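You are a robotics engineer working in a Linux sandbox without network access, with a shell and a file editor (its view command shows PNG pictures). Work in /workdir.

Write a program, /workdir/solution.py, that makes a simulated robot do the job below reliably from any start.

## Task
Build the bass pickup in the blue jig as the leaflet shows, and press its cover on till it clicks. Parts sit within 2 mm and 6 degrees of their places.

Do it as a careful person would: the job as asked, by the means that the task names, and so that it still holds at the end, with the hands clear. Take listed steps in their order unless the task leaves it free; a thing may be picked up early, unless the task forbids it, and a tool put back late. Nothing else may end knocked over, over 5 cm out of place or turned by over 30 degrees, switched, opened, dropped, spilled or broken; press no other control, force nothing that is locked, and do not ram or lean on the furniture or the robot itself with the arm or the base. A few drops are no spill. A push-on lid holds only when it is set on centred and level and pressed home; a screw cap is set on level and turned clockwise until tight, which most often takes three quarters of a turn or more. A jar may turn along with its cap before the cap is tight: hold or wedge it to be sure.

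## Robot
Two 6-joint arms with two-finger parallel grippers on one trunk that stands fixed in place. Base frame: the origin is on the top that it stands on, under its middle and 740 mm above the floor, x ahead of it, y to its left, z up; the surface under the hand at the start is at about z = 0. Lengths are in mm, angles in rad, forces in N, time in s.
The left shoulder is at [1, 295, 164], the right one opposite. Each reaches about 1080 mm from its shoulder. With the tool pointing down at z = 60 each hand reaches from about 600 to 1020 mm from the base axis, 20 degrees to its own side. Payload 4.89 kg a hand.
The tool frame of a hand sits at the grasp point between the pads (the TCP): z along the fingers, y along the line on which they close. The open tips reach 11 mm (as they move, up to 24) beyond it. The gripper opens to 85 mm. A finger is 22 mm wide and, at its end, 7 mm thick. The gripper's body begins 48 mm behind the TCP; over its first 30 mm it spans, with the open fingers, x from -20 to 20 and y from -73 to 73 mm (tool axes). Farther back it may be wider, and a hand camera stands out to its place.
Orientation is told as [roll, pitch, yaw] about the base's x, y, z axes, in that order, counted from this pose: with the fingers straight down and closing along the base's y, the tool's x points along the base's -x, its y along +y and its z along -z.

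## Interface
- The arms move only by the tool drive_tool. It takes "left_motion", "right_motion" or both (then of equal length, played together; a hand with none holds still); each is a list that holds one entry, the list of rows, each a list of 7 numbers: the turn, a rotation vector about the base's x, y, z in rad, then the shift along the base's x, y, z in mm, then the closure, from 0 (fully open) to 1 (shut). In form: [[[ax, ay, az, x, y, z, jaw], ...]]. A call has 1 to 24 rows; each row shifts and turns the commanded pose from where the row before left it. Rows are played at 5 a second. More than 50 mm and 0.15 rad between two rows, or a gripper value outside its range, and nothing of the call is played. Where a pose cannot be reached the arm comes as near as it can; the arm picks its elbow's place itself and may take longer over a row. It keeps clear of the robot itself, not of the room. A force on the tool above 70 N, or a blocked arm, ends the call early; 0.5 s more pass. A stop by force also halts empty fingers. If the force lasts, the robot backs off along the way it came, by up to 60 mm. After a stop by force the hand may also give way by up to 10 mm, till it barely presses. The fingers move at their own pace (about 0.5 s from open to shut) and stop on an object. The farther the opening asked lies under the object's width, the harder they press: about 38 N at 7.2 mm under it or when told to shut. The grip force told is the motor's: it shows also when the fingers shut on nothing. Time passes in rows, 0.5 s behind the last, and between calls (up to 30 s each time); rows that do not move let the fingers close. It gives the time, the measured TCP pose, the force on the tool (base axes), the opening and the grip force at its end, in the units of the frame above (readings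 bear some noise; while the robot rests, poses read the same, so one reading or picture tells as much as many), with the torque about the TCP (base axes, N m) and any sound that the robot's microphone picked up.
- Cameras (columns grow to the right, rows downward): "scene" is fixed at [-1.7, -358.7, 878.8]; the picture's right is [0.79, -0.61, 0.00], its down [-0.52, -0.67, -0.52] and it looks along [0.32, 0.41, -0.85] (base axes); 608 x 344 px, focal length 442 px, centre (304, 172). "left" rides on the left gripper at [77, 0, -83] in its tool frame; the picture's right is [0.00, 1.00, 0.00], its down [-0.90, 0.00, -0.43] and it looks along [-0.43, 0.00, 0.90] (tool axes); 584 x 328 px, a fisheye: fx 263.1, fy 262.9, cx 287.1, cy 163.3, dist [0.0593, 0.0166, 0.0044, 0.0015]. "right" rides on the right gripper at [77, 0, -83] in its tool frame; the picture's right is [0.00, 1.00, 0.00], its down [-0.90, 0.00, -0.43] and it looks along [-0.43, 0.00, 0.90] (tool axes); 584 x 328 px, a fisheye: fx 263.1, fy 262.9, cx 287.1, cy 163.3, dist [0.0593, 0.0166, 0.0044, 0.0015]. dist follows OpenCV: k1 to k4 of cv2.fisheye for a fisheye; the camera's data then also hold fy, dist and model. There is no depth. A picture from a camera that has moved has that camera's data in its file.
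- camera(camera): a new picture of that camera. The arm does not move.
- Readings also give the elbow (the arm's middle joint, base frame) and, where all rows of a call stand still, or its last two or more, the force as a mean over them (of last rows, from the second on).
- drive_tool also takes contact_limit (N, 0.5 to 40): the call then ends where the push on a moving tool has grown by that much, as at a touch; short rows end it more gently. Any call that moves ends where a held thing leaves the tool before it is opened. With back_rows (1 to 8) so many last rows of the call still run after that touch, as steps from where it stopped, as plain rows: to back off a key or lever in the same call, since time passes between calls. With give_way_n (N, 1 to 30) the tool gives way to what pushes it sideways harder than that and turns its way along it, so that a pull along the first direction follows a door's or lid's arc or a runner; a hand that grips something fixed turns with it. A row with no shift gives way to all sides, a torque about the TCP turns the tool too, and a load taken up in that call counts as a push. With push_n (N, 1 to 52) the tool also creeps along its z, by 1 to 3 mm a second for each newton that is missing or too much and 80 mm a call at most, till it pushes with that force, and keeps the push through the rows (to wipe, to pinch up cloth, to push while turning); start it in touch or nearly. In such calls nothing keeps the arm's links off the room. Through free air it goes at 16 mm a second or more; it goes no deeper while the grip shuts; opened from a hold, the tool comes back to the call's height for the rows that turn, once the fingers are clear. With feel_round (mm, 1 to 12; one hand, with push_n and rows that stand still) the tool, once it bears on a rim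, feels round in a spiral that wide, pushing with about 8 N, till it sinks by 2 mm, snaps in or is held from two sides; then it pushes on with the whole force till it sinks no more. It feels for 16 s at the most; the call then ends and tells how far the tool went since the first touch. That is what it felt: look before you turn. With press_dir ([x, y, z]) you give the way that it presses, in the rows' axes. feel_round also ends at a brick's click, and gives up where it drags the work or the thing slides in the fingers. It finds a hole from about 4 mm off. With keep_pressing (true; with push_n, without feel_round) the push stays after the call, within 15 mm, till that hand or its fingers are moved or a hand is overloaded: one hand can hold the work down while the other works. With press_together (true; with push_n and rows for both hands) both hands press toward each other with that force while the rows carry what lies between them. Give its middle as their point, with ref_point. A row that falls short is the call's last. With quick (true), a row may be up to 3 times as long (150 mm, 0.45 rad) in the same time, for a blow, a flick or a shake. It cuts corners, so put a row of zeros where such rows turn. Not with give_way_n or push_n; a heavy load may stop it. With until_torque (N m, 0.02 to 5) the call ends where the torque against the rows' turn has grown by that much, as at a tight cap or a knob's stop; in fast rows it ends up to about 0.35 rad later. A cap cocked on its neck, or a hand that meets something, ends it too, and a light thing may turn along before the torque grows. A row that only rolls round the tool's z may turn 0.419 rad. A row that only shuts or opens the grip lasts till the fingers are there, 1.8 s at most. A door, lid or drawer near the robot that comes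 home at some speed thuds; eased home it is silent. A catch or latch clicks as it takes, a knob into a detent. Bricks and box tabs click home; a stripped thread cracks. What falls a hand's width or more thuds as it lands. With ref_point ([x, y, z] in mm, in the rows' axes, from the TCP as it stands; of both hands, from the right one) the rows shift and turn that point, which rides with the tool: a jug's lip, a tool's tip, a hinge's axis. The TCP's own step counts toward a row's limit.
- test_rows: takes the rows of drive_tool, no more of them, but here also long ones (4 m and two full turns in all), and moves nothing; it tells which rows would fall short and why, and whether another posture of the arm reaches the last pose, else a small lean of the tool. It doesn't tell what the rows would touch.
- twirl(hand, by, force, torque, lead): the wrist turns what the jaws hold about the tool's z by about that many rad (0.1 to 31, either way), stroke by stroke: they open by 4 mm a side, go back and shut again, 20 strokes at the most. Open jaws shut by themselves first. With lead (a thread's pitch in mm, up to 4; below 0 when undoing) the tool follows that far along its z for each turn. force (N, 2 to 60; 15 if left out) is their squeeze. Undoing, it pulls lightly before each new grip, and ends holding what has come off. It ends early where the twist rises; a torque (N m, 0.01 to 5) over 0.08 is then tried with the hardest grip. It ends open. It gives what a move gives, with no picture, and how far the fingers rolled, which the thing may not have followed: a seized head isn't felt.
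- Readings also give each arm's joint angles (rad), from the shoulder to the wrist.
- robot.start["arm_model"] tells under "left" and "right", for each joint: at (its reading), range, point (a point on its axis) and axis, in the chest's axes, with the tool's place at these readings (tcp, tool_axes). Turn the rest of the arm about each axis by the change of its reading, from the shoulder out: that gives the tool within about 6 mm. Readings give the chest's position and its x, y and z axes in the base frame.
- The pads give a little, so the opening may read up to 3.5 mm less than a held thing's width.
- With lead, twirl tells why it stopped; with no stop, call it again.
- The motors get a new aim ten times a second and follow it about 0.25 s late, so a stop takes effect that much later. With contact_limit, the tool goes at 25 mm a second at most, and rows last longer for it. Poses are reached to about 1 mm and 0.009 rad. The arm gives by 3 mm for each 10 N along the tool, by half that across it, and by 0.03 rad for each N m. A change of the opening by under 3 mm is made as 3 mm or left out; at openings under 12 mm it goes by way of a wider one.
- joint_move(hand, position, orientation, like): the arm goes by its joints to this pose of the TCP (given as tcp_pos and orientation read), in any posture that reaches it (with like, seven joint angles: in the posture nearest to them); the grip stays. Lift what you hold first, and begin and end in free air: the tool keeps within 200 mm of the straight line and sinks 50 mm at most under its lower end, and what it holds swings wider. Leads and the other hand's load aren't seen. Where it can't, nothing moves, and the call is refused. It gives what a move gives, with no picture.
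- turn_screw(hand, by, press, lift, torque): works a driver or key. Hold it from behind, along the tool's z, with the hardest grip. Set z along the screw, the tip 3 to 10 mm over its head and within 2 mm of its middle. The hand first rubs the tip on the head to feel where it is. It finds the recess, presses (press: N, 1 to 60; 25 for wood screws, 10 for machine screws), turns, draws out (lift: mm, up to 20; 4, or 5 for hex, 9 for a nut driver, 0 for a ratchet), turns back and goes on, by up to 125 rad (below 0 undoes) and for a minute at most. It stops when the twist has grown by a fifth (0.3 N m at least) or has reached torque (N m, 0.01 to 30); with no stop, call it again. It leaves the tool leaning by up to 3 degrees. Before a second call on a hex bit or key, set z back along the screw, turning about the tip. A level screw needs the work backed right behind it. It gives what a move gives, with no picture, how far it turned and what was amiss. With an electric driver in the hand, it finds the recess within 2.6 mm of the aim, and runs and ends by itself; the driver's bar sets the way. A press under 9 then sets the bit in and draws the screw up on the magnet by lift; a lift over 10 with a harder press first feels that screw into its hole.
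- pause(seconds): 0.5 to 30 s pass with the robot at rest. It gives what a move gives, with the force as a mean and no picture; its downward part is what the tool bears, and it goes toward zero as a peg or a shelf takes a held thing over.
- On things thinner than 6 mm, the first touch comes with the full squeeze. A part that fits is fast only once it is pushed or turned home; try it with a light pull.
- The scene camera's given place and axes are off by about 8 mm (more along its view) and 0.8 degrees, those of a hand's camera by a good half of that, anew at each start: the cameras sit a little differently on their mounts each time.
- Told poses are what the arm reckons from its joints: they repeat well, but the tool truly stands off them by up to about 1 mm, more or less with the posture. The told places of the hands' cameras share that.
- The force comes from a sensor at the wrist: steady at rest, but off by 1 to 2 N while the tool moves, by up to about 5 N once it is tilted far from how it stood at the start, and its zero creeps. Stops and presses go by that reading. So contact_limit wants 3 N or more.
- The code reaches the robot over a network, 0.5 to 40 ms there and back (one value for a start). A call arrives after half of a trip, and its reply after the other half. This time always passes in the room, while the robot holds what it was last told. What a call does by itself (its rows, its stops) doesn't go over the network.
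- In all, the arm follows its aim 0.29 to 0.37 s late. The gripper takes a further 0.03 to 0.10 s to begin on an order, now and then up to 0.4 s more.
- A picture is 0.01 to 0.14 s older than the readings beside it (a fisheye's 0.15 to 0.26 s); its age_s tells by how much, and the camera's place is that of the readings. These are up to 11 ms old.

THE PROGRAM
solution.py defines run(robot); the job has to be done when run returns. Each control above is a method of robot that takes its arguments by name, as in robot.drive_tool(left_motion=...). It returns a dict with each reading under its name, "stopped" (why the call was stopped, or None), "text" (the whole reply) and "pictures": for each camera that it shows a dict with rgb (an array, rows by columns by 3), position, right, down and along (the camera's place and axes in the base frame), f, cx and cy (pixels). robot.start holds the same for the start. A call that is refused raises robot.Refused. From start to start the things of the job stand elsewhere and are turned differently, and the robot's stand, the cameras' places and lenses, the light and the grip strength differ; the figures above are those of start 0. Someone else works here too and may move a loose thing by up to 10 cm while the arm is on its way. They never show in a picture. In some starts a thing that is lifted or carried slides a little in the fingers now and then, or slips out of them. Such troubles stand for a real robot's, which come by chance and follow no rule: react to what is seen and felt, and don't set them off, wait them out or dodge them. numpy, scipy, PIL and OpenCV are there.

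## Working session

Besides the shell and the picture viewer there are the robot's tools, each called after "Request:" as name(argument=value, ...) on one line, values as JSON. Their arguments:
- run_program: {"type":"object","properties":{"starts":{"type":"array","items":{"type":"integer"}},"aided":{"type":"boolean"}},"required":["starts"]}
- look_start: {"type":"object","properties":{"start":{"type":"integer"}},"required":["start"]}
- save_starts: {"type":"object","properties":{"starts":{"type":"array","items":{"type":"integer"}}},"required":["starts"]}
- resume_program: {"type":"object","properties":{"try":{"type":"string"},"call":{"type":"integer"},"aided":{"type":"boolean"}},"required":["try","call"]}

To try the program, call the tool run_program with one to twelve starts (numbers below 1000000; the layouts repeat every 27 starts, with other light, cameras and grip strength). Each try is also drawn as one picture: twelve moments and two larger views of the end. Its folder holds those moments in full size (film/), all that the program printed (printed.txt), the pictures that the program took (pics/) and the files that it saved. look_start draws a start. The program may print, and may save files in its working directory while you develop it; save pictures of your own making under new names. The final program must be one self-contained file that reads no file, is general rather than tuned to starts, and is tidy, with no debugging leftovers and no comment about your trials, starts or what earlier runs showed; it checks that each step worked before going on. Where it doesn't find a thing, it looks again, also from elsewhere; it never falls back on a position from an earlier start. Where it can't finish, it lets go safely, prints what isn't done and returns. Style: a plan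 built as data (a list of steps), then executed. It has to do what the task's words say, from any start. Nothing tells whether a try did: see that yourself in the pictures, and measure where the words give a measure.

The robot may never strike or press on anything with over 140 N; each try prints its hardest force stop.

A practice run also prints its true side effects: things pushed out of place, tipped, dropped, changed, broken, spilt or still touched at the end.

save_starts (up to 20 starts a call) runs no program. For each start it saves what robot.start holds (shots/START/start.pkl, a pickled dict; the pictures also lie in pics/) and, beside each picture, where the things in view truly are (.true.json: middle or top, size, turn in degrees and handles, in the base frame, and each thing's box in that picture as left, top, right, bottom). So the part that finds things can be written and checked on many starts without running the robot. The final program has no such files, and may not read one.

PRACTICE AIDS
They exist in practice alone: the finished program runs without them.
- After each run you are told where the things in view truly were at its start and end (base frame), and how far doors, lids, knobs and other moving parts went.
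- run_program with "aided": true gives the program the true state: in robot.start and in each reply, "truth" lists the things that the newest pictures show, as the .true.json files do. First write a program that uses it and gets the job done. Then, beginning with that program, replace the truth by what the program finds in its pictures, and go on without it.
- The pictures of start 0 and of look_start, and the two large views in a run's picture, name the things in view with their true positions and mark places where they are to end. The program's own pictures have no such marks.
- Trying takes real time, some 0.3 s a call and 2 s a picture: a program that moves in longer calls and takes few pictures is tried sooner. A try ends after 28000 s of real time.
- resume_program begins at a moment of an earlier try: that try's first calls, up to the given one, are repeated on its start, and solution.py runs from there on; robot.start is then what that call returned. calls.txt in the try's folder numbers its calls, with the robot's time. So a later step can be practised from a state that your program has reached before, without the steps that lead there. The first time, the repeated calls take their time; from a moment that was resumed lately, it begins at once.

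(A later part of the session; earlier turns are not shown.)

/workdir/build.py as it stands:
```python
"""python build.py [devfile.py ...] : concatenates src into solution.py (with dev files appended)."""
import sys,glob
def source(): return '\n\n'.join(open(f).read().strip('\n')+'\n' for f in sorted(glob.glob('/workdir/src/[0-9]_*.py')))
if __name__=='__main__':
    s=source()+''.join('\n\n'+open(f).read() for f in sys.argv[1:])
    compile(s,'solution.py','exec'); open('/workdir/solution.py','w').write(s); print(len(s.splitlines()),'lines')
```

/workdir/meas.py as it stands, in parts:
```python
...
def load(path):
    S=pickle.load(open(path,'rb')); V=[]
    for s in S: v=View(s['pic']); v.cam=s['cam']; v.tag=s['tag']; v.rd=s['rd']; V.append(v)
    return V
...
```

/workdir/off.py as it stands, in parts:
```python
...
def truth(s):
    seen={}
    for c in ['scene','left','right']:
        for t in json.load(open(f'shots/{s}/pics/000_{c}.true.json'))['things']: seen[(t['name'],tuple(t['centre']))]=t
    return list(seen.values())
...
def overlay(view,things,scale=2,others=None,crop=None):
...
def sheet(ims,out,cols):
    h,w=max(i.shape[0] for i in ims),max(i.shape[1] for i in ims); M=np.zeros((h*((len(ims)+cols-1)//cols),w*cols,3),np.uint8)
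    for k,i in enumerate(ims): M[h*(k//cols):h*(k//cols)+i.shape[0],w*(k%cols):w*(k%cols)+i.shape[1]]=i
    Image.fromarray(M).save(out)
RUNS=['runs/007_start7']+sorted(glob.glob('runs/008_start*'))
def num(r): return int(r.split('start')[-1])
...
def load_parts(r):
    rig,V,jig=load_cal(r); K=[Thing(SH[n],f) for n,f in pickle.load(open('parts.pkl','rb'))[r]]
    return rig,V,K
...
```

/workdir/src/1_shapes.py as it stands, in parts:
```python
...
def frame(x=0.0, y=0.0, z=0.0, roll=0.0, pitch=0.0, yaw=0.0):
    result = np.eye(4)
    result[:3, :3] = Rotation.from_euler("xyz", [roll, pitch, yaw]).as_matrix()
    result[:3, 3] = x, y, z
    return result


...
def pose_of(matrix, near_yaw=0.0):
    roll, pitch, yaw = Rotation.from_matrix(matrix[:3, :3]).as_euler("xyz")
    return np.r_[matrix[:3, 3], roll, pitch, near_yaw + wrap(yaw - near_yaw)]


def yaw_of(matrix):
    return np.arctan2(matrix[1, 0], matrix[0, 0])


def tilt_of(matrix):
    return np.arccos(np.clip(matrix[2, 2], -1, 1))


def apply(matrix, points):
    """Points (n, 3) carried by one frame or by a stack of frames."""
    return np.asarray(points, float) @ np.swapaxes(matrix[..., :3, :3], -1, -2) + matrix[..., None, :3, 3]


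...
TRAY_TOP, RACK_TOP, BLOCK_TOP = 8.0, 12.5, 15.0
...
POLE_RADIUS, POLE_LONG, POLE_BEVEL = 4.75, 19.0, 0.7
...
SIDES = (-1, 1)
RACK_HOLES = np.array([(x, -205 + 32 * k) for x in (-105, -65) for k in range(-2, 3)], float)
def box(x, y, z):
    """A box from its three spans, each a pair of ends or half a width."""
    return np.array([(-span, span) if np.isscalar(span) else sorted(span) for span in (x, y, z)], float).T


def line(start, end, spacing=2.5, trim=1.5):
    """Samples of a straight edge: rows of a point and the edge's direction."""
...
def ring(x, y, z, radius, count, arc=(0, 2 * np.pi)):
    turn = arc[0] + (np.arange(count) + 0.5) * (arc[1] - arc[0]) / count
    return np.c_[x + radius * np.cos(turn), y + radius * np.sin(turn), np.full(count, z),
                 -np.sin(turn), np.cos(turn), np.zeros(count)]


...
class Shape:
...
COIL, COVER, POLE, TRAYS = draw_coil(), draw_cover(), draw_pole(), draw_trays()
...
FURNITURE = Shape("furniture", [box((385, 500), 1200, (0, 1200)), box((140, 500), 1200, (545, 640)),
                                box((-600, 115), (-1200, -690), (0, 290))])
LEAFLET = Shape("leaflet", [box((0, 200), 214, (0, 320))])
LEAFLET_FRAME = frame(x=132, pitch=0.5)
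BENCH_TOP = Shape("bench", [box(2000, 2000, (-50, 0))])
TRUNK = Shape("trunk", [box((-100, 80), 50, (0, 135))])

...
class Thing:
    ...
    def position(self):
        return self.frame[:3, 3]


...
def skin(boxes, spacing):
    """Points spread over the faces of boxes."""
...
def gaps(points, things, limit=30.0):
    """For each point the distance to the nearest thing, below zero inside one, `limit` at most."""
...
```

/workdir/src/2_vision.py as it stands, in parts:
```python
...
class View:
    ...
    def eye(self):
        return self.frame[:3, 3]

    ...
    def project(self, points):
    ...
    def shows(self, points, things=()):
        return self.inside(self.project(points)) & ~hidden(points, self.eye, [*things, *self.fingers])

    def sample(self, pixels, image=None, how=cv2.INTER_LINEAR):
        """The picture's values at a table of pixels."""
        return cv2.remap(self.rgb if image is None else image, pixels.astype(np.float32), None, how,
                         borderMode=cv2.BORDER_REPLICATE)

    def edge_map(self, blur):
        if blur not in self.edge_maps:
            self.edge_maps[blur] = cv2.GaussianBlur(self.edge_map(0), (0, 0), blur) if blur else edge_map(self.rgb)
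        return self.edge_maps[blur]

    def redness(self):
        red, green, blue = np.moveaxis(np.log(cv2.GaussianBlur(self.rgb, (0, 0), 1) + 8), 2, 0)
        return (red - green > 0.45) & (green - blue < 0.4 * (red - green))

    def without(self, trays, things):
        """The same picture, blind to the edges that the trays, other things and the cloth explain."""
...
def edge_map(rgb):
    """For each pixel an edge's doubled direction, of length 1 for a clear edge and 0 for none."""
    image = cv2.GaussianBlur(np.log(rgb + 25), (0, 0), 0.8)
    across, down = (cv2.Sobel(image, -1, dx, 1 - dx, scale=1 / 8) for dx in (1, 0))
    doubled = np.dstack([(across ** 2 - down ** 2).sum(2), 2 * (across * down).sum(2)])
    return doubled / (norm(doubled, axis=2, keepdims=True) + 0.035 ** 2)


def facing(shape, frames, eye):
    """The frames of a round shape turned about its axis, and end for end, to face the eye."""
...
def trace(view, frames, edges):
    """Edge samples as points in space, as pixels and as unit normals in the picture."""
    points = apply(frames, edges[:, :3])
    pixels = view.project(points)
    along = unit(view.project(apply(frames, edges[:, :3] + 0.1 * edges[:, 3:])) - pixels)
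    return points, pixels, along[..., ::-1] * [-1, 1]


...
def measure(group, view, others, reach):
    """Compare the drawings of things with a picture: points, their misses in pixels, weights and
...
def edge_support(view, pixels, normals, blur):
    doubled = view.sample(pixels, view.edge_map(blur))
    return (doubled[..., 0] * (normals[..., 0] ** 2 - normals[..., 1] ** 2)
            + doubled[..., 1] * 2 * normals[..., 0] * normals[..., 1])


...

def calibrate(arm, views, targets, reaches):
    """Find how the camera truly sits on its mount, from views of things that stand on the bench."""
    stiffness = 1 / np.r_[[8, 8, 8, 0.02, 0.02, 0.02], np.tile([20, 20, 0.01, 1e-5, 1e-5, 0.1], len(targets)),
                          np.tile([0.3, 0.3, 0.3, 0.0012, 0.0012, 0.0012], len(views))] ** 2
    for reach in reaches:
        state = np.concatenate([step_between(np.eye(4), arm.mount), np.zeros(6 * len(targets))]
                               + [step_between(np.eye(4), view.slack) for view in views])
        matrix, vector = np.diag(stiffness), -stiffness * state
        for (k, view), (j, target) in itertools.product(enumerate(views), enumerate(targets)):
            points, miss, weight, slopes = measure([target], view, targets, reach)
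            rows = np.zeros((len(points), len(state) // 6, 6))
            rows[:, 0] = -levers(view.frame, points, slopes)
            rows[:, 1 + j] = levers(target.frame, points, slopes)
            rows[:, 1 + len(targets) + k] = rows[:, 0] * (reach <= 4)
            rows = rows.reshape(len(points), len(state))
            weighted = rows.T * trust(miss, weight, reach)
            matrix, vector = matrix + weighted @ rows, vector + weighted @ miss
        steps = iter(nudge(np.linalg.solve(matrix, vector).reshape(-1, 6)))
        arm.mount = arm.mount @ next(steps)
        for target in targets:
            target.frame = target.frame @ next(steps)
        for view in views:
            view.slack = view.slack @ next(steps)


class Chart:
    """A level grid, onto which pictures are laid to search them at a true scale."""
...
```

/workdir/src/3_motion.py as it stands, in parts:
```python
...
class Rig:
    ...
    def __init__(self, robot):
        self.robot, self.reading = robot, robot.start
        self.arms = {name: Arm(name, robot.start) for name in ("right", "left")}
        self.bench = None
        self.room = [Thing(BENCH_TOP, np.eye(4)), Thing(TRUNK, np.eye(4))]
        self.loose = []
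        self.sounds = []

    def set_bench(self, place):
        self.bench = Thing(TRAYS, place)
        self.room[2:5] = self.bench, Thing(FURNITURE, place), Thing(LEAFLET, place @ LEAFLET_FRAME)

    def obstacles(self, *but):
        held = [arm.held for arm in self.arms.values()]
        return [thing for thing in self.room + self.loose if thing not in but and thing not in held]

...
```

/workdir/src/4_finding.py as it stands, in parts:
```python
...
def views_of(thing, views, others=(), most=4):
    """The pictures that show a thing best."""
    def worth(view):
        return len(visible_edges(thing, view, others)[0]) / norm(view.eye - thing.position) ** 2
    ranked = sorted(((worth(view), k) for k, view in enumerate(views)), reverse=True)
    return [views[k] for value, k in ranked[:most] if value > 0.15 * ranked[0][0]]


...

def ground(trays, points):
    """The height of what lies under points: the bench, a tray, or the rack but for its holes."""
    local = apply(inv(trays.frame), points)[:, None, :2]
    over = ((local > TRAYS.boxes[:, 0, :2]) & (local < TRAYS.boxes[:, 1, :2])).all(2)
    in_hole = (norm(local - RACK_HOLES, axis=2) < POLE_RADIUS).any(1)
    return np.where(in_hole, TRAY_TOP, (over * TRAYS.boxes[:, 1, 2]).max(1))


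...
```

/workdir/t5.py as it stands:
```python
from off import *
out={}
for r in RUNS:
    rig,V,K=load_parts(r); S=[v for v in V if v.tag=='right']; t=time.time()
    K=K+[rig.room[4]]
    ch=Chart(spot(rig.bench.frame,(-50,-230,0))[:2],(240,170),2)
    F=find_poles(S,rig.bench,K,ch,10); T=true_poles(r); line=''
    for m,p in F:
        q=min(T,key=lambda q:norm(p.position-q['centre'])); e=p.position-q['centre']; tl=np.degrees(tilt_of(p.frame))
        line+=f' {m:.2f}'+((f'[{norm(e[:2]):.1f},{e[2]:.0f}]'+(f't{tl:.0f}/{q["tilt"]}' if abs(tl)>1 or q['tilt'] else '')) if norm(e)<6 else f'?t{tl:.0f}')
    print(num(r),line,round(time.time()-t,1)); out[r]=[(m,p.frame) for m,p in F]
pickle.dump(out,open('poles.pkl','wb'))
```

View /workdir/v/a.png

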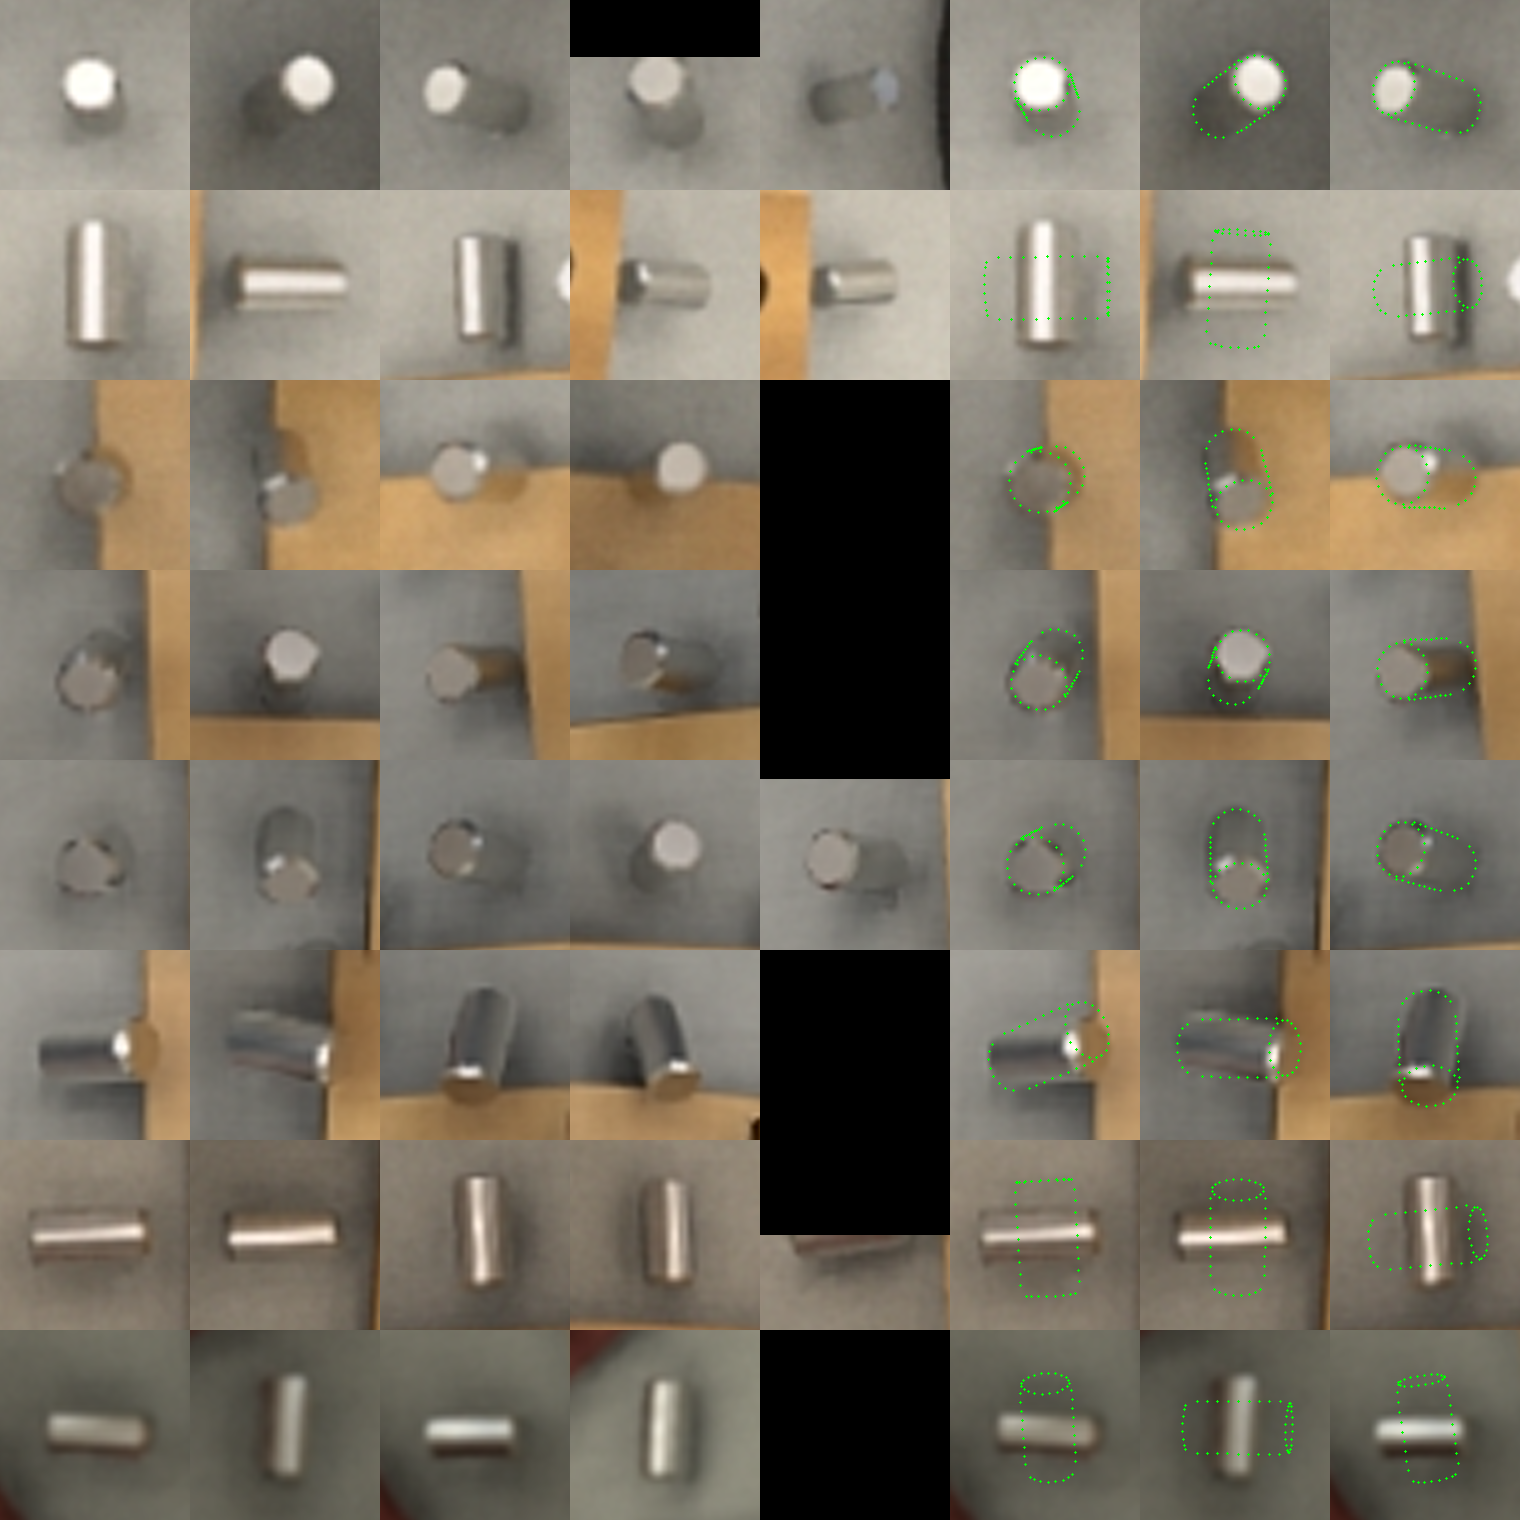

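```bash
cd /workdir; python - <<'EOF'
s=open('/workdir/src/4_finding.py').read()
a=s.index("def ground(")
s=s[:a]+'''def in_rack_hole(trays, points, radius):
    return (norm(apply(inv(trays.frame), points)[:, None, :2] - RACK_HOLES, axis=2) < radius).any(1)


def ground(trays, points):
    """The height of what lies under points: the bench, a tray, or the rack but for its holes."""
    local = apply(inv(trays.frame), points)[:, None, :2]
    over = ((local > TRAYS.boxes[:, 0, :2]) & (local < TRAYS.boxes[:, 1, :2])).all(2)
    return np.where(in_rack_hole(trays, points, POLE_RADIUS + 1), TRAY_TOP, (over * TRAYS.boxes[:, 1, 2]).max(1))


def resting(trays, things, places, attitudes):
    """The frames of pole pieces at level places and in attitudes (tilt and its bearing), let down
    to the ground. Those that would stick in something or topple over are left out."""
    turns = Rotation.from_euler("yz", attitudes).as_matrix()
    frames = np.tile(np.eye(4), (len(places), len(turns), 1, 1))
    frames[..., :3, :3], frames[..., :2, 3] = turns, places[:, None]
    frames = frames.reshape(-1, 4, 4)
    half, radius = POLE_LONG / 2, POLE_RADIUS
    upright, flat = frames[:, 2, 2] > 0.9999, frames[:, 2, 2] < 0.01
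    foot = np.c_[radius * ~upright, np.zeros(len(frames)), -half * ~flat]
    foot = frames[:, :3, 3] + np.einsum("nij,nj->ni", frames[:, :3, :3], foot)
    frames[:, 2, 3] = ground(trays, foot) - foot[:, 2]
    outline = np.vstack([ring(0, 0, z, radius, 6, (-0.52, 5.76))[:, :3] for z in (-half, 0, half)]
                        + [[(radius, 0, z) for z in np.linspace(-half, half, 9)], [(0, 0, -half)]])
    points = apply(frames, outline)
    gap = gaps(points.reshape(-1, 3), [trays, *things], 3.0).reshape(points.shape[:2])
    gap = np.minimum(gap, points[..., 2])
    across = ((points - frames[:, None, :3, 3])[..., :2] * (foot - frames[:, :3, 3])[:, None, :2]).sum(2) <= 0
    propped = upright | flat | ((gap < 1) & across).any(1)
    racked = in_rack_hole(trays, apply(frames, [(0, 0, -half)])[:, 0], 2.5) & (frames[:, 2, 2] > 0.9)
    return frames[((gap.min(1) > -1) & propped) | racked]


def pole_merit(frames, views, things, blur):
    """How well pole pieces at many frames would lie on the pictures' edges, from -1 to 1. A pole
    mirrors the room: upright, little but its top shows; lying, mostly streaks along it."""
    half = POLE_LONG / 2
    streaks = [line((x, y, -half), (x, y, half), 4, 2) for x, y, *_ in ring(0, 0, 0, POLE_RADIUS, 3, (-0.9, 0.9))]
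    edges = np.vstack([POLE.edges] + streaks)
    kinds = np.array([(edges[:, 5] == 0) & (edges[:, 2] > 0), (edges[:, 5] == 0) & (edges[:, 2] < 0), edges[:, 5] != 0])
    upright, lying = ([share] @ (kinds / kinds.sum(1, keepdims=True)) for share in ((0.75, 0.05, 0.2), (0.3, 0.25, 0.45)))
    shares = lying + (upright - lying) * frames[:, 2, 2:3] ** 2
    total, weights = np.zeros(len(frames)), np.zeros(len(frames))
    for view in views:
        away = norm(frames[:, :3, 3] - view.eye, axis=1)
        weight = (150 / away) ** 2 * (away < 340) * view.shows(frames[:, :3, 3], things)
        for batch in np.array_split(np.flatnonzero(weight), np.count_nonzero(weight) // 20000 + 1):
            if len(batch):
                _, pixels, normals = trace(view, facing(POLE, frames[batch], view.eye), edges)
                total[batch] += weight[batch] * (edge_support(view, pixels, normals, blur) * shares[batch]).sum(1)
        weights += weight
    return total / (weights + 0.25)


def busy_places(views, things, chart):
    """For each place of a chart, how much the pictures show edges that run more than one way."""
    points = chart.points(11)
    total, weights = 0, 0.15
    for view in views:
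        edges = view.edge_map(0)
        busy = cv2.GaussianBlur(norm(edges, axis=2), (0, 0), 5) - norm(view.edge_map(5), axis=2)
        away = norm(points - view.eye, axis=2)
        weight = (150 / away) ** 2 * (away < 340) * view.shows(points.reshape(-1, 3), things).reshape(away.shape)
        total, weights = total + weight * np.sqrt(view.sample(view.project(points), busy).clip(0)), weights + weight
    return total / weights


def attitude_of(place):
    return tilt_of(place), np.arctan2(place[1, 2], place[0, 2])


def pin_down_pole(place, views, trays, things):
    """The best frame for a pole piece near a guess, and its merit."""
    for size in (1, 0.35):
        tilt, bearing = attitude_of(place)
        steps = size * np.linspace(-1, 1, 5)
        tilts = [tilt] if tilt < 0.05 or tilt > 1.55 else np.clip(tilt + 0.16 * steps, 0.2, 1.35)
        attitudes = list(itertools.product(tilts, [0] if tilt < 0.05 else bearing + 0.2 * steps))
        places = Chart(place[:2, 3], (1.5 * size, 1.5 * size), 0.5 * size).points(0)[..., :2].reshape(-1, 2)
        frames = np.vstack([[place], resting(trays, things, places, attitudes)])
        merits = pole_merit(frames, views, things, 0.8)
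        place = frames[merits.argmax()]
    return merits.max(), place


def find_poles(views, trays, things, chart, count):
    """Up to so many pole pieces within a chart, however they stand, lean or lie, with their merits."""
    views = [view.without(trays, things) for view in views]
    busy = ndimage.grey_closing(busy_places(views, things, chart), 7)
    places = chart.points(0)[busy >= max(0.42, np.sort(busy.ravel())[-min(1500, busy.size)])][:, :2]
    attitudes = [(tilt, turn * np.pi * k / number) for k in range(18) for tilt, turn, number in (
        (0, 0, 1), (0.33, 2, 8), (0.6, 2, 12), (0.87, 2, 16), (1.14, 2, 16), (np.pi / 2, 1, 12)) if k < number]
    frames = resting(trays, things, places, attitudes)
    merits = pole_merit(frames, views, things, 1.2)
    found = []
    while len(frames) and merits.max() > 0.13 and len(found) < count + 6:
        near = norm(frames[:, :3, 3] - frames[merits.argmax(), :3, 3], axis=1) < 9.5
        kinds = np.digitize(frames[:, 2, 2], [0.01, 0.9999])
        fits = [pin_down_pole(frames[np.where(near & (kinds == kind), merits, -1).argmax()], views, trays, things)
                for kind in set(kinds[near])]
        merit, place = max(fits, key=lambda item: item[0] - 0.04 * (0.01 < item[1][2, 2] < 0.9999))
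        found.append((merit, Thing(POLE, place)))
        rest = ~near & (norm(frames[:, :3, 3] - place[:3, 3], axis=1) > 9.5)
        frames, merits = frames[rest], merits[rest]
    return sorted(found, key=lambda item: -item[0])
'''
open('/workdir/src/4_finding.py','w').write(s)
EOF
python t5.py
```

```text
7  0.48?t0 0.45[0.6,-0] 0.42[0.6,-0] 0.41[0.8,-0] 0.37[1.1,-0]t90/90 0.35[1.0,-0] 0.34[0.2,-0]t59/56 0.34?t90 0.29[0.3,-0] 0.27[1.0,-0] 0.26?t0 0.19?t90 0.17?t90 0.16?t56 0.14?t90 0.14?t0 8.3
27  0.50[0.5,-0] 0.49?t0 0.44?t0 0.42[0.7,-0] 0.37[0.6,-0] 0.36[0.7,-0] 0.36[0.9,-0] 0.35[1.2,-0] 0.32[0.6,-0] 0.31[0.3,1]t30/31 0.24?t90 0.16?t90 7.6
28  0.51?t0 0.48[0.8,-0] 0.46[0.7,-0] 0.43[0.7,-0] 0.38?t0 0.37[1.0,-0] 0.37[1.1,-0] 0.32[0.3,-0] 0.30[1.7,-0]t90/90 0.21[0.1,-0] 0.16?t0 0.15?t90 0.15?t90 8.6
31  0.51[0.3,-0] 0.49?t0 0.48[0.2,-0] 0.37?t90 0.36[0.2,-0] 0.31[1.0,-0] 0.31[0.3,-0] 0.30[0.3,-0] 0.29[0.5,-0]t90/90 0.25?t21 0.23[1.3,-0] 0.19?t90 0.17?t0 8.1
39  0.49?t0 0.44[0.9,-0] 0.43?t17 0.43[0.6,-0] 0.37[0.4,-0] 0.30[0.9,-0] 0.30[0.6,-0] 0.30[1.0,1]t42/47 0.27[2.4,-0]t90/90 0.22[0.4,-0] 0.19?t36 8.2
41  0.53[0.4,-0] 0.52[0.2,-0] 0.50[0.1,-0] 0.43[0.4,0]t14/16 0.43[1.2,-0] 0.39?t0 0.37[0.3,-0] 0.34[1.8,-0]t90/90 0.24?t90 0.24[0.6,-0] 0.20?t25 7.8
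44  0.51[0.3,-0] 0.50?t0 0.45[0.4,-0] 0.41[0.6,-0] 0.41[0.2,-0] 0.39[0.3,-0] 0.38[0.7,-0] 0.33[0.2,-0]t90/90 0.33?t0 0.31[0.6,-0] 0.18?t90 0.15?t90 8.4
46  0.50[0.6,-0] 0.45[0.5,-0] 0.44[1.4,-0] 0.37[0.6,-0] 0.36[0.9,1]t19/20 0.34?t0 0.33?t90 0.32[0.8,-0] 0.29[0.4,-0] 0.26[1.3,-0] 0.24?t90 0.19?t90 8.3
47  0.53?t0 0.48[0.6,-0] 0.47[1.1,-0] 0.44[0.5,-0] 0.41?t0 0.41[0.6,-0] 0.33[0.3,-0] 0.31[0.8,-0] 0.28[0.5,-0] 0.22[1.4,-0] 0.18?t14 8.4
50  0.48[0.4,-0] 0.46?t0 0.45[0.8,-0] 0.44[0.3,-0] 0.42[0.4,-0] 0.32[0.6,-0] 0.31[0.4,-0]t61/54 0.30?t0 0.25[0.7,-0] 0.18[0.2,-0] 0.18?t90 0.17?t90 8.9
52  0.49[1.0,-0] 0.47[0.9,-0] 0.45?t0 0.42?t0 0.40[1.1,-0] 0.37[0.8,-0] 0.33[2.4,-0]t90/90 0.33[0.5,-0] 0.31[1.2,-0] 0.30[0.9,-0] 0.17?t0 9.0
```

```bash
cd /workdir; cat > t6.py <<'EOF'
from off import *
ims=[]; PP=pickle.load(open('poles.pkl','rb'))
for r,ks in (('runs/007_start7',(10,11)),('runs/008_start27',(10,)),('runs/008_start31',(9,10)),('runs/008_start39',(2,8,9)),('runs/008_start41',(8,)),('runs/008_start46',(10,)),('runs/008_start50',(9,)),('runs/008_start52',(6,))):
    rig,V,K=load_parts(r); S=[v for v in V if v.tag=='right']
    for k in ks:
        m,f=PP[r][k]; p=Thing(POLE,f); N=views_of(p,S,K,4); print(num(r),k,round(m,2),pose_of(f))
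        row=[overlay(v,[p],4,crop=(p.position,22)) for v in N]; row+=[row[0]*0]*(4-len(row))
        ims+=row
sheet(ims,'v/a.png',8)
EOF
python t6.py
```

```text
7 10 0.26 [ 102.92 -467.5     9.5     0.      0.      0.  ]
7 11 0.19 [  88.07 -480.48    4.75   -1.34    1.57    0.  ]
27 10 0.24 [ 52.89 -10.48   4.75  -1.01   1.57   0.  ]
31 9 0.25 [ 100.72 -375.16   10.56    0.      0.36    2.09]
31 10 0.23 [ 387.07 -369.98    9.5     0.      0.      0.  ]
39 2 0.43 [ 326.55 -204.8    18.48   -0.      0.3     0.86]
39 8 0.27 [255.02 -23.8    4.75  -1.64   1.57   0.  ]
39 9 0.22 [ 477.7 -114.8   17.5    0.     0.     0. ]
41 8 0.24 [55.11 -7.77  4.75 -1.15  1.57  0.  ]
46 10 0.24 [ 53.07 -10.28   4.75  -0.98   1.57   0.  ]
50 9 0.18 [416.97  28.19   9.5    0.     0.     0.  ]
52 6 0.33 [ 160.74 -131.37    4.75   -0.42    1.57    0.  ]<sys>:0: UserWarning: Gimbal lock detected. Setting third angle to zero since it is not possible to uniquely determine all angles.
```

View /workdir/v/a.png

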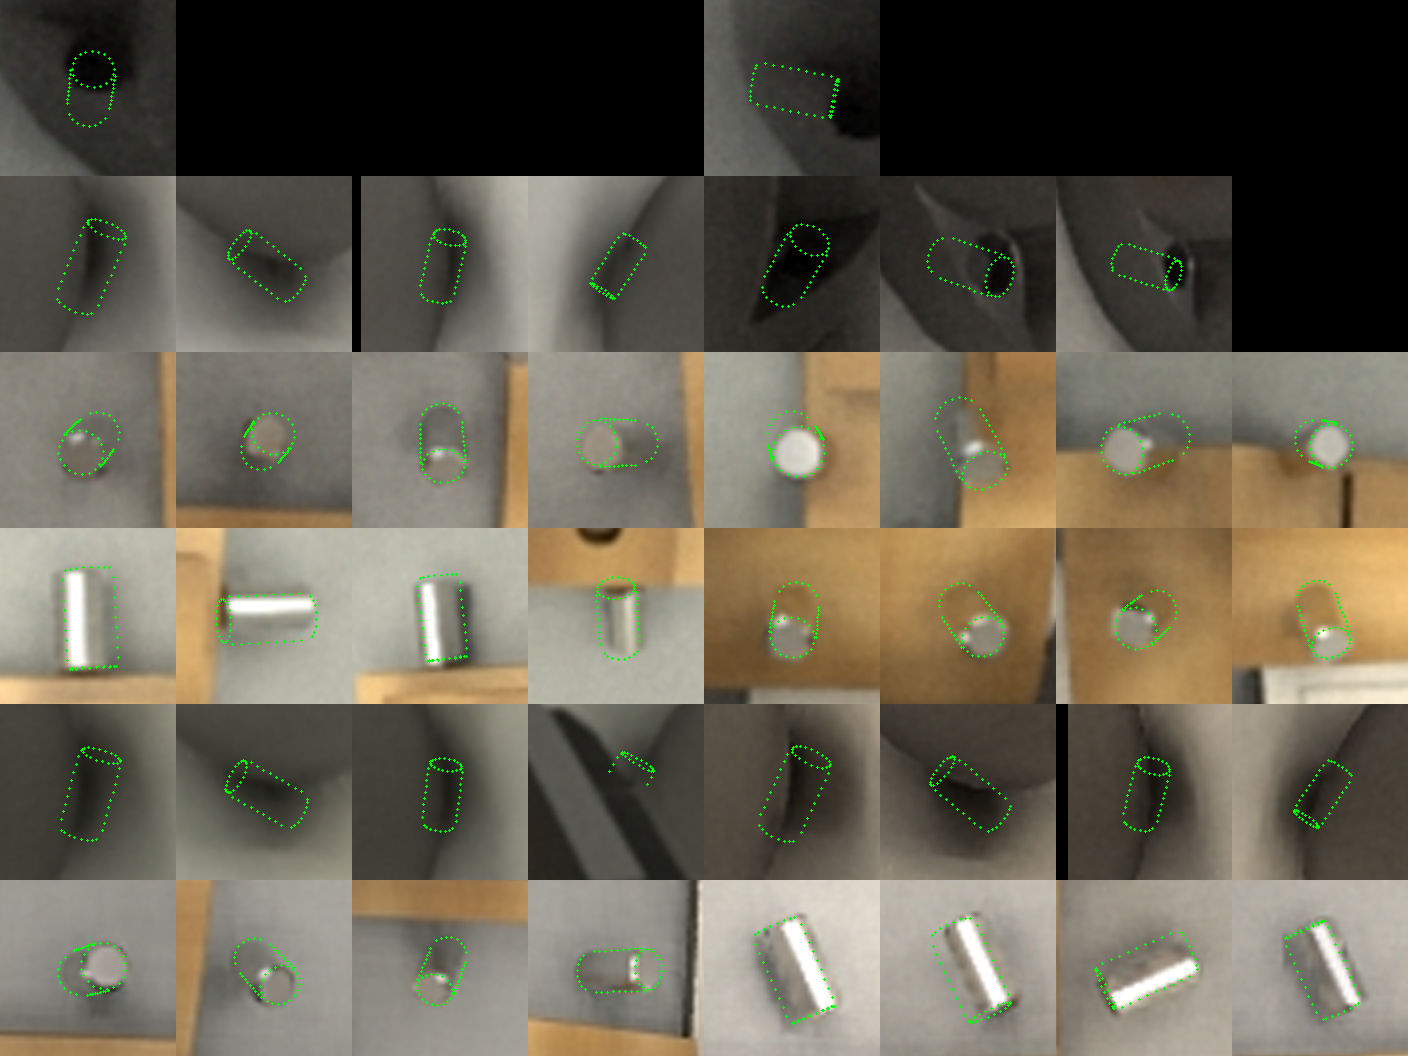

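```bash
cd /workdir; python - <<'EOF'
s=open('/workdir/src/4_finding.py').read()
s=s.replace("propped = upright | flat | ((gap < 1) & across).any(1)","propped = upright | flat | ((gap < 1) & across & (points[..., 2] > points[..., 2].min(1)[:, None] + 3)).any(1)")
s=s.replace("streaks = [line((x, y, -half), (x, y, half), 4, 2) for x, y, *_ in ring(0, 0, 0, POLE_RADIUS, 3, (-0.9, 0.9))]","streaks = [line((x, y, -half), (x, y, half), 6, 3) for x, y, *_ in ring(0, 0, 0, POLE_RADIUS, 8, (-1.2, 1.2))]")
s=s.rstrip('\n')+'''


def find_cloth(views, bench):
    """The room that the red cloth may take, as far as no picture shows it empty."""
    cell = 12.0
    chart, heights = Chart(bench.position[:2], (360, 660), cell), np.arange(cell / 2, 175, cell)
    points = np.stack([chart.points(z) for z in heights], 2)
    red, clear = np.zeros(points.shape[:3]), np.zeros(points.shape[:3], bool)
    for view in views:
        mask = ndimage.binary_opening(view.redness(), np.ones((5, 5)))
        mask = ndimage.binary_fill_holes(ndimage.binary_closing(np.pad(mask, 20, "edge"), iterations=8))[20:-20, 20:-20]
        seen = view.shows(points.reshape(-1, 3)).reshape(red.shape)
        pixels = view.project(points).reshape(len(chart.xs), -1, 2)
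        hit = view.sample(pixels, mask.astype(np.float32)).reshape(red.shape) > 0.5
        red, clear = red + (seen & hit), clear | (seen & ~hit)
    labels, count = ndimage.label((red >= 2) & ~clear)
    if not count:
        return []
    body = labels == np.bincount(labels.ravel())[1:].argmax() + 1
    boxes = [box(chart.xs[i] + np.array([-cell, cell]) / 2, chart.ys[np.flatnonzero(body[i, :, k])[[0, -1]]]
                 + np.array([-cell, cell]) / 4, (0, heights[k] + cell / 2))
             for i in range(len(chart.xs)) for k in range(0, len(heights), 2) if body[i, :, k].any()]
    return [Thing(Shape("cloth", boxes), np.eye(4))] if boxes else []


def lettering(jig, side, views, others):
    """How much white lettering one long side of the jig shows; None if no picture shows that side."""
    points = apply(jig.frame, skin([box(50, (50.3 * side,) * 2, (6, 14))], 0.7))
    def frontal(view):
        toward = view.eye - points.mean(0)
        return side * toward @ jig.frame[:3, 1] / norm(toward) ** 2 * view.shows(points[::9], others).mean() ** 3
    view = max(views, key=frontal)
    if frontal(view) < 1 / 900:
        return None
    red = view.sample(view.project(points[view.shows(points, others)])[None])[0, :, 0]
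    return np.log((np.percentile(red, 90) + 10) / (np.percentile(red, 20) + 10))
'''
open('/workdir/src/4_finding.py','w').write(s)
s=open('/workdir/src/1_shapes.py').read()
s=s.replace('''TRUNK = Shape("trunk", [box((-100, 80), 50, (0, 135))])''','''TRUNK = Shape("trunk", [box((-100, 70), 50, (0, 135))])
ARM_FOOT = Shape("arm's foot", [box(x, y, (0, 90)) for x, y in ((76, 30), (58, 58), (30, 76))])''')
open('/workdir/src/1_shapes.py','w').write(s)
s=open('/workdir/src/3_motion.py').read()
s=s.replace('''        self.room = [Thing(BENCH_TOP, np.eye(4)), Thing(TRUNK, np.eye(4))]
''','''        self.body = [Thing(TRUNK, np.eye(4))] + [Thing(ARM_FOOT, frame(*arm.points[0, :2])) for arm in self.arms.values()]
        self.room = []
''').replace('''        self.bench = Thing(TRAYS, place)
        self.room[2:5] = self.bench, Thing(FURNITURE, place), Thing(LEAFLET, place @ LEAFLET_FRAME)''','''        self.bench, self.leaflet = Thing(TRAYS, place), Thing(LEAFLET, place @ LEAFLET_FRAME)
        self.room = [self.bench, self.leaflet, Thing(FURNITURE, place), Thing(BENCH_TOP, place)]''').replace("self.bench = None\n","self.bench = self.leaflet = None\n").replace("for thing in self.room + self.loose if","for thing in self.room + self.body + self.loose if")
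open('/workdir/src/3_motion.py','w').write(s)
EOF
sed -i 's/K=K+\[rig.room\[4\]\]/K=K+[rig.leaflet]+rig.body/' t5.py; python t5.py; cat > t7.py <<'EOF'
from off import *
ims=[]
for r in RUNS:
    rig,V,K=load_parts(r); t=time.time(); C=find_cloth([v for v in V if v.tag=='right'],rig.bench); jig=K[0]
    T=[t_ for t_ in truth(num(r)%27) if 'jig' in t_['name']][0]; same=np.cos(yaw_of(jig.frame)-np.radians(T['yaw']))>0
    b=C[0].shape.boxes; o=rig.bench.position-[315,135,0]
    print(num(r),len(b),C[0].shape.low-o,C[0].shape.high-o,round(time.time()-t,1),'label',[lettering(jig,s if same else -s,V,K[1:]+[rig.leaflet]) for s in SIDES], 'gap',gaps(np.array([[376,-168,5],[376,-180,60],[376,-180,120],[417,-135,60],[435,-153,18.]])+o,C,50.).round())
    if len(ims)<4:
        v=V[-3]; im=overlay(v,[],1.5)
        for p in v.project(skin(b,12)): cv2.circle(im,tuple(int(x*1.5) for x in p),0,(0,255,0),-1)
        ims.append(im)
sheet(ims,'v/a.png',2)
EOF
python t7.py | sed 's/np.float[0-9]*//g'
```

```text
7  0.48?t0 0.44[0.7,-0] 0.42[0.6,-0] 0.41[0.8,-0] 0.38[0.9,-0]t90/90 0.35?t90 0.35[0.2,-0]t59/56 0.34[1.0,-0] 0.29[0.3,-0] 0.27[1.0,-0] 0.21?t90 0.20?t73 0.16?t14 0.16?t56 7.8
27  0.50[0.4,-0] 0.49?t0 0.44?t0 0.43[0.8,-0] 0.37[0.8,-0] 0.36[0.7,-0] 0.36[1.2,-0] 0.35[0.9,-0] 0.32[0.8,-0] 0.31[0.4,1]t30/31 6.2
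28  0.50?t0 0.48[0.8,-0] 0.45[0.6,-0] 0.43[0.8,-0] 0.38?t0 0.37[1.0,-0] 0.37[1.1,-0] 0.32[1.4,-0]t90/90 0.32[0.3,-0] 0.21[0.1,-0] 0.16?t0 0.15?t90 0.15?t90 7.4
31  0.51[0.1,-0] 0.49?t0 0.48[0.2,-0] 0.40?t90 0.36[0.2,-0] 0.31[1.0,-0] 0.31[0.3,-0] 0.30[0.3,-0] 0.30[0.5,-0]t90/90 0.23[1.3,-0] 0.17?t19 0.17?t0 7.0
39  0.48?t0 0.44[0.9,-0] 0.43[0.5,-0] 0.39?t0 0.37[0.4,-0] 0.31[0.9,-0] 0.30[0.6,-0] 0.29[1.0,1]t42/47 0.28[2.4,-0]t90/90 0.22[0.4,-0] 0.20?t27 7.4
41  0.53[0.4,-0] 0.52[0.2,-0] 0.50[0.1,-0] 0.43[0.4,0]t15/16 0.43[1.2,-0] 0.39?t0 0.37[0.3,-0] 0.36[1.8,-0]t90/90 0.23[0.6,-0] 0.20?t25 7.1
44  0.50[0.3,-0] 0.50?t0 0.45[0.4,-0] 0.42[0.6,-0] 0.41[0.2,-0] 0.39[0.3,-0] 0.38[0.7,-0] 0.34[0.1,-0]t90/90 0.33?t0 0.31[0.6,-0] 0.17?t0 7.9
46  0.50[0.6,-0] 0.45[0.5,-0] 0.44[1.4,-0] 0.38[0.6,-0] 0.36[1.0,0]t17/20 0.35?t90 0.34?t0 0.32[0.8,-0] 0.29[0.4,-0] 0.26[1.3,-0] 7.7
47  0.54?t0 0.48[0.6,-0] 0.47[1.1,-0] 0.44[0.5,-0] 0.42?t0 0.41[0.6,-0] 0.33[0.1,-0] 0.31[0.8,-0] 0.28[0.6,-0] 0.22[1.4,-0] 0.18?t14 8.9
50  0.48[0.4,-0] 0.45?t0 0.45[0.8,-0] 0.44[0.3,-0] 0.42[0.4,-0] 0.32[0.6,-0] 0.30[0.4,-0]t61/54 0.30?t0 0.25[0.7,-0] 0.19[0.2,-0] 0.18?t19 0.18?t90 10.5
52  0.48[1.0,-0] 0.46[0.9,-0] 0.45?t0 0.42?t0 0.40[1.1,-0] 0.36[0.8,-0] 0.34[2.4,-0]t90/90 0.33[0.6,-0] 0.31[1.2,-0] 0.30[0.8,-0] 0.17?t0 10.5
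7 68 [ 333.   -456.      0.05] [ 561.   -150.    156.05] 1.8 label [(0.45716915), (0.123561576)] gap [ 6. -5.  7. 15. 11.]
27 59 [ 357.   -432.      0.02] [ 513.   -150.    156.02] 1.6 label [(0.37776387), None] gap [-5. -5. 12. 19.  9.]
28 58 [ 345.   -420.      0.02] [ 513.   -150.    180.02] 1.7 label [(0.61973053), (0.06812239)] gap [-5. -5.  0. 27.  9.]
31 62 [ 369.   -444.      0.03] [ 525.   -138.    180.03] 1.6 label [(0.33251238), (0.09466073)] gap [ 0. -5. 12. 12.  6.]
39 55 [ 357.   -444.      0.02] [ 525.   -150.    132.02] 1.6 label [None, None] gap [-5. -5. 12. 15. -3.]
41 43 [ 357.   -420.      0.02] [ 501.   -150.    132.02] 1.6 label [(0.6273509), (0.075573534)] gap [ 6. -5. 24. 15.  6.]
44 58 [ 357.   -432.      0.02] [ 525.   -150.    156.02] 1.5 label [None, None] gap [-5. -5. 12. 15. -3.]
46 57 [ 345.   -444.      0.02] [ 525.   -150.    132.02] 1.4 label [(0.4241441), None] gap [-5. -5. 12. 15. -3.]
47 60 [ 357.   -432.      0.02] [ 513.   -138.    180.02] 1.4 label [(0.42468256), None] gap [-5. -5. 12. 19.  9.]
50 58 [ 357.   -432.      0.01] [ 525.   -138.    156.01] 1.5 label [None, None] gap [ 0. -5. 13. 15. -3.]
52 63 [ 357.   -444.      0.02] [ 525.   -138.    180.02] 1.7 label [None, None] gap [-5. -5. 12. 15. -3.]
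```

View /workdir/v/a.png

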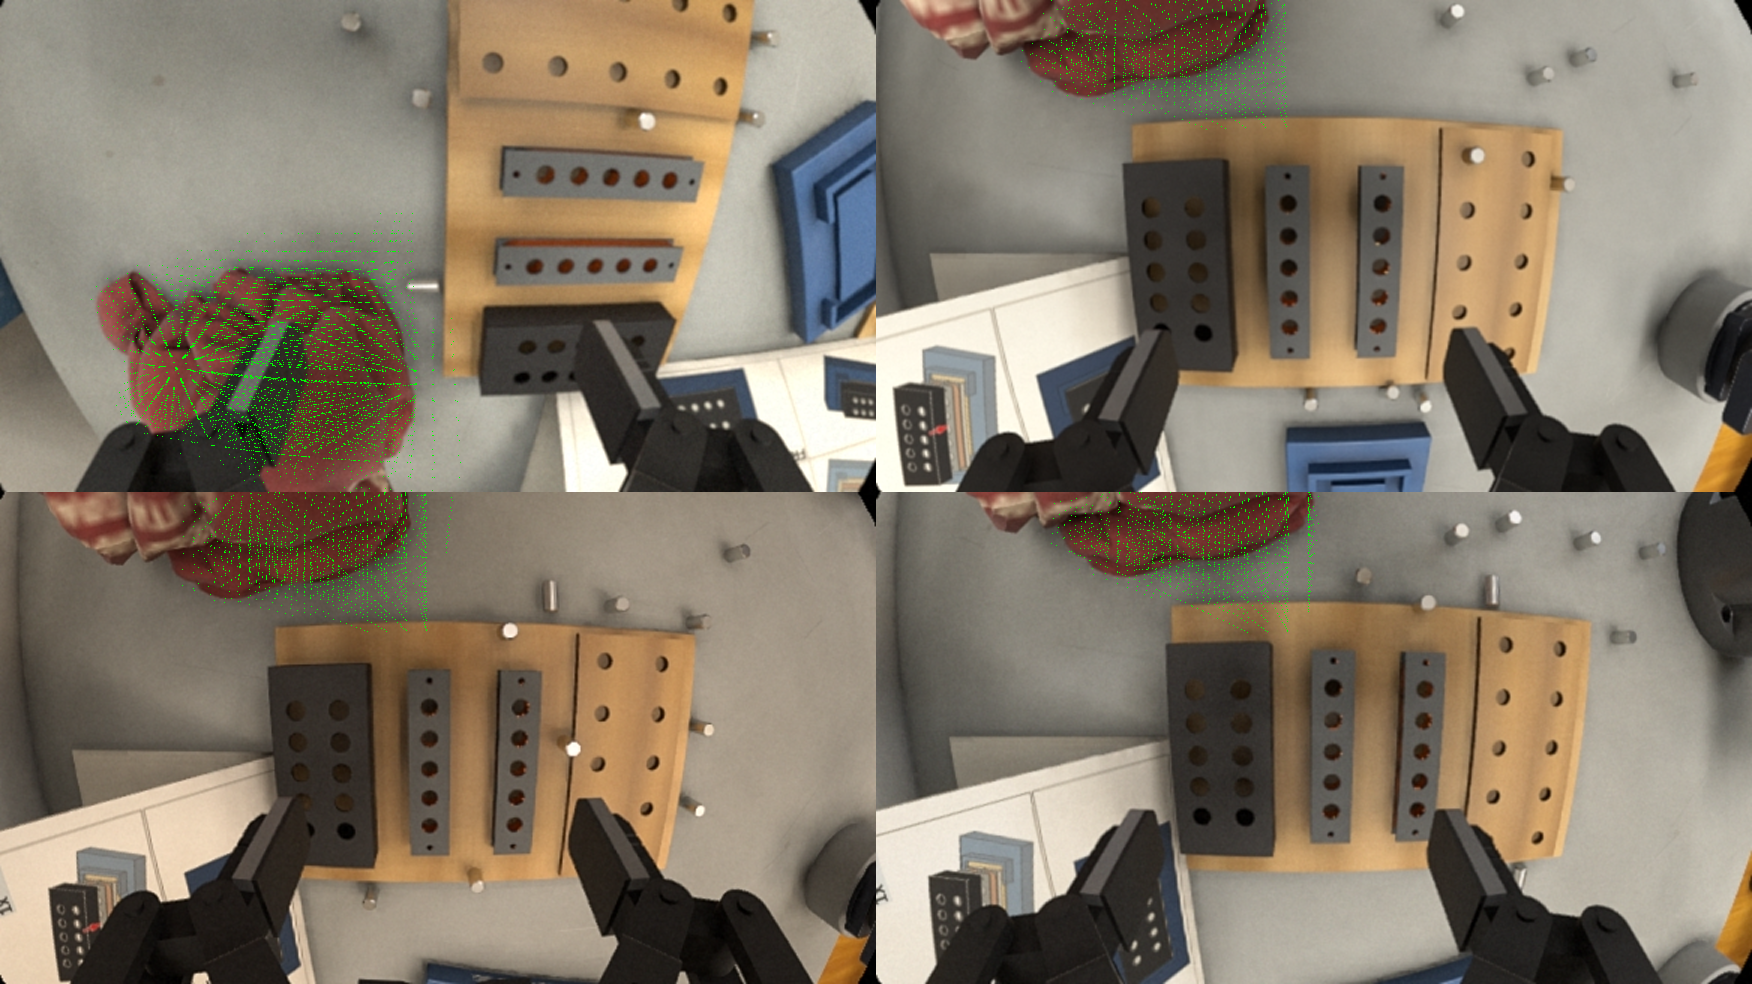

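```bash
cd /workdir; python - <<'EOF'
s=open('/workdir/src/4_finding.py').read()
s=s.replace("    labels, count = ndimage.label((red >= 2) & ~clear)\n","    labels, count = ndimage.label(np.logical_and.accumulate((red >= 2) & ~clear, 2))\n")
s=s.replace("""chart.ys[np.flatnonzero(body[i, :, k])[[0, -1]]]
                 + np.array([-cell, cell]) / 4, (0, heights[k] + cell / 2))""","""chart.ys[np.flatnonzero(body[i, :, k])[[0, -1]]],
                 (0, heights[k] + cell))""")
open('/workdir/src/4_finding.py','w').write(s)
s=open('/workdir/src/2_vision.py').read()
s=s.replace("def calibrate(arm, views, targets, reaches):","def calibrate(arm, views, targets, others, reaches):").replace("measure([target], view, targets, reach)","measure([target], view, [*targets, *others], reach)")
open('/workdir/src/2_vision.py','w').write(s)
EOF
python t7.py | sed 's/np.float[0-9]*//g' | sed 's/label.*gap/gap/'; grep -n "text" runs/004_start0/printed.txt | head -3; grep -i -n "line\b" runs/004_start0/printed.txt | head -5 | cut -c1-600
```

```text
7 52 [ 369.   -453.      0.05] [ 561.   -189.    114.05] 1.6 gap [27. 19. 20. 50. 36.]
27 41 [ 369.   -429.      0.02] [ 513.   -189.    114.02] 1.5 gap [27. 19. 36. 50. 36.]
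28 41 [ 369.   -417.      0.02] [ 513.   -177.    114.02] 1.5 gap [27. 19. 20. 50. 36.]
31 44 [ 369.   -441.      0.03] [ 525.   -189.    114.03] 1.5 gap [27. 19. 31. 50. 36.]
39 41 [ 369.   -441.      0.02] [ 525.   -189.    114.02] 1.4 gap [27. 19. 22. 50. 36.]
41 26 [ 369.   -417.      0.02] [ 501.   -189.     66.02] 1.5 gap [37. 27. 50. 50. 40.]
44 39 [ 369.   -429.      0.02] [ 525.   -189.     90.02] 1.4 gap [27. 19. 36. 50. 36.]
46 39 [ 369.   -441.      0.02] [ 525.   -177.     90.02] 1.4 gap [27. 19. 36. 50. 36.]
47 39 [ 369.   -429.      0.02] [ 513.   -177.     90.02] 1.4 gap [27. 19. 36. 50. 36.]
50 39 [ 369.   -429.      0.01] [ 525.   -189.     90.01] 1.5 gap [27. 19. 36. 50. 36.]
52 44 [ 369.   -441.      0.02] [ 525.   -177.    114.02] 1.6 gap [27. 19. 20. 50. 36.]
31:  touch 37.8 [199.8, 120.0, 11.0] [-0.002, -0.002, -0.004] F [0.4, -0.6, 1.1] T [0.08, 0.02, 0.0] w 85.1 0.3 stopped in row 16 (left hand): the force on the tool changed by as much as was asked; the commanded pose now lies on the row's line, as far along as the tool got ["stopped in row 16 (left hand): the force on the tool changed by as much as was asked; the commanded pose now lies on the row's line, as far along as the tool got"]
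36:  touch 48.0 [199.9, 120.0, 16.7] [0.0, -0.005, 0.004] F [0.0, -0.3, 1.2] T [0.04, -0.02, 0.03] w 68.4 0.1 stopped in row 13 (left hand): the force on the tool changed by as much as was asked; the commanded pose now lies on the row's line, as far along as the tool got ["stopped in row 13 (left hand): the force on the tool changed by as much as was asked; the commanded pose now lies on the row's line, as far along as the tool got"]
41:  touch 57.7 [200.2, 119.6, 20.9] [0.003, 0.002, 0.0] F [-0.1, 0.1, 0.8] T [-0.01, -0.05, 0.02] w 51.1 0.1 stopped in row 10 (left hand): the force on the tool changed by as much as was asked; the commanded pose now lies on the row's line, as far along as the tool got ["stopped in row 10 (left hand): the force on the tool changed by as much as was asked; the commanded pose now lies on the row's line, as far along as the tool got"]
46:  touch 67.1 [200.2, 119.7, 23.4] [-0.003, 0.0, 0.0] F [-0.4, 0.1, 1.1] T [0.02, -0.08, 0.01] w 34.4 0.1 stopped in row 8 (left hand): the force on the tool changed by as much as was asked; the commanded pose now lies on the row's line, as far along as the tool got ["stopped in row 8 (left hand): the force on the tool changed by as much as was asked; the commanded pose now lies on the row's line, as far along as the tool got"]
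51:  touch 76.3 [200.8, 119.7, 24.2] [-0.004, 0.0, 0.0] F [-0.2, -0.2, 0.8] T [0.05, -0.02, 0.01] w 25.3 0.1 stopped in row 8 (left hand): the force on the tool changed by as much as was asked; the commanded pose now lies on the row's line, as far along as the tool got ["stopped in row 8 (left hand): the force on the tool changed by as much as was asked; the commanded pose now lies on the row's line, as far along as the tool got"]
```

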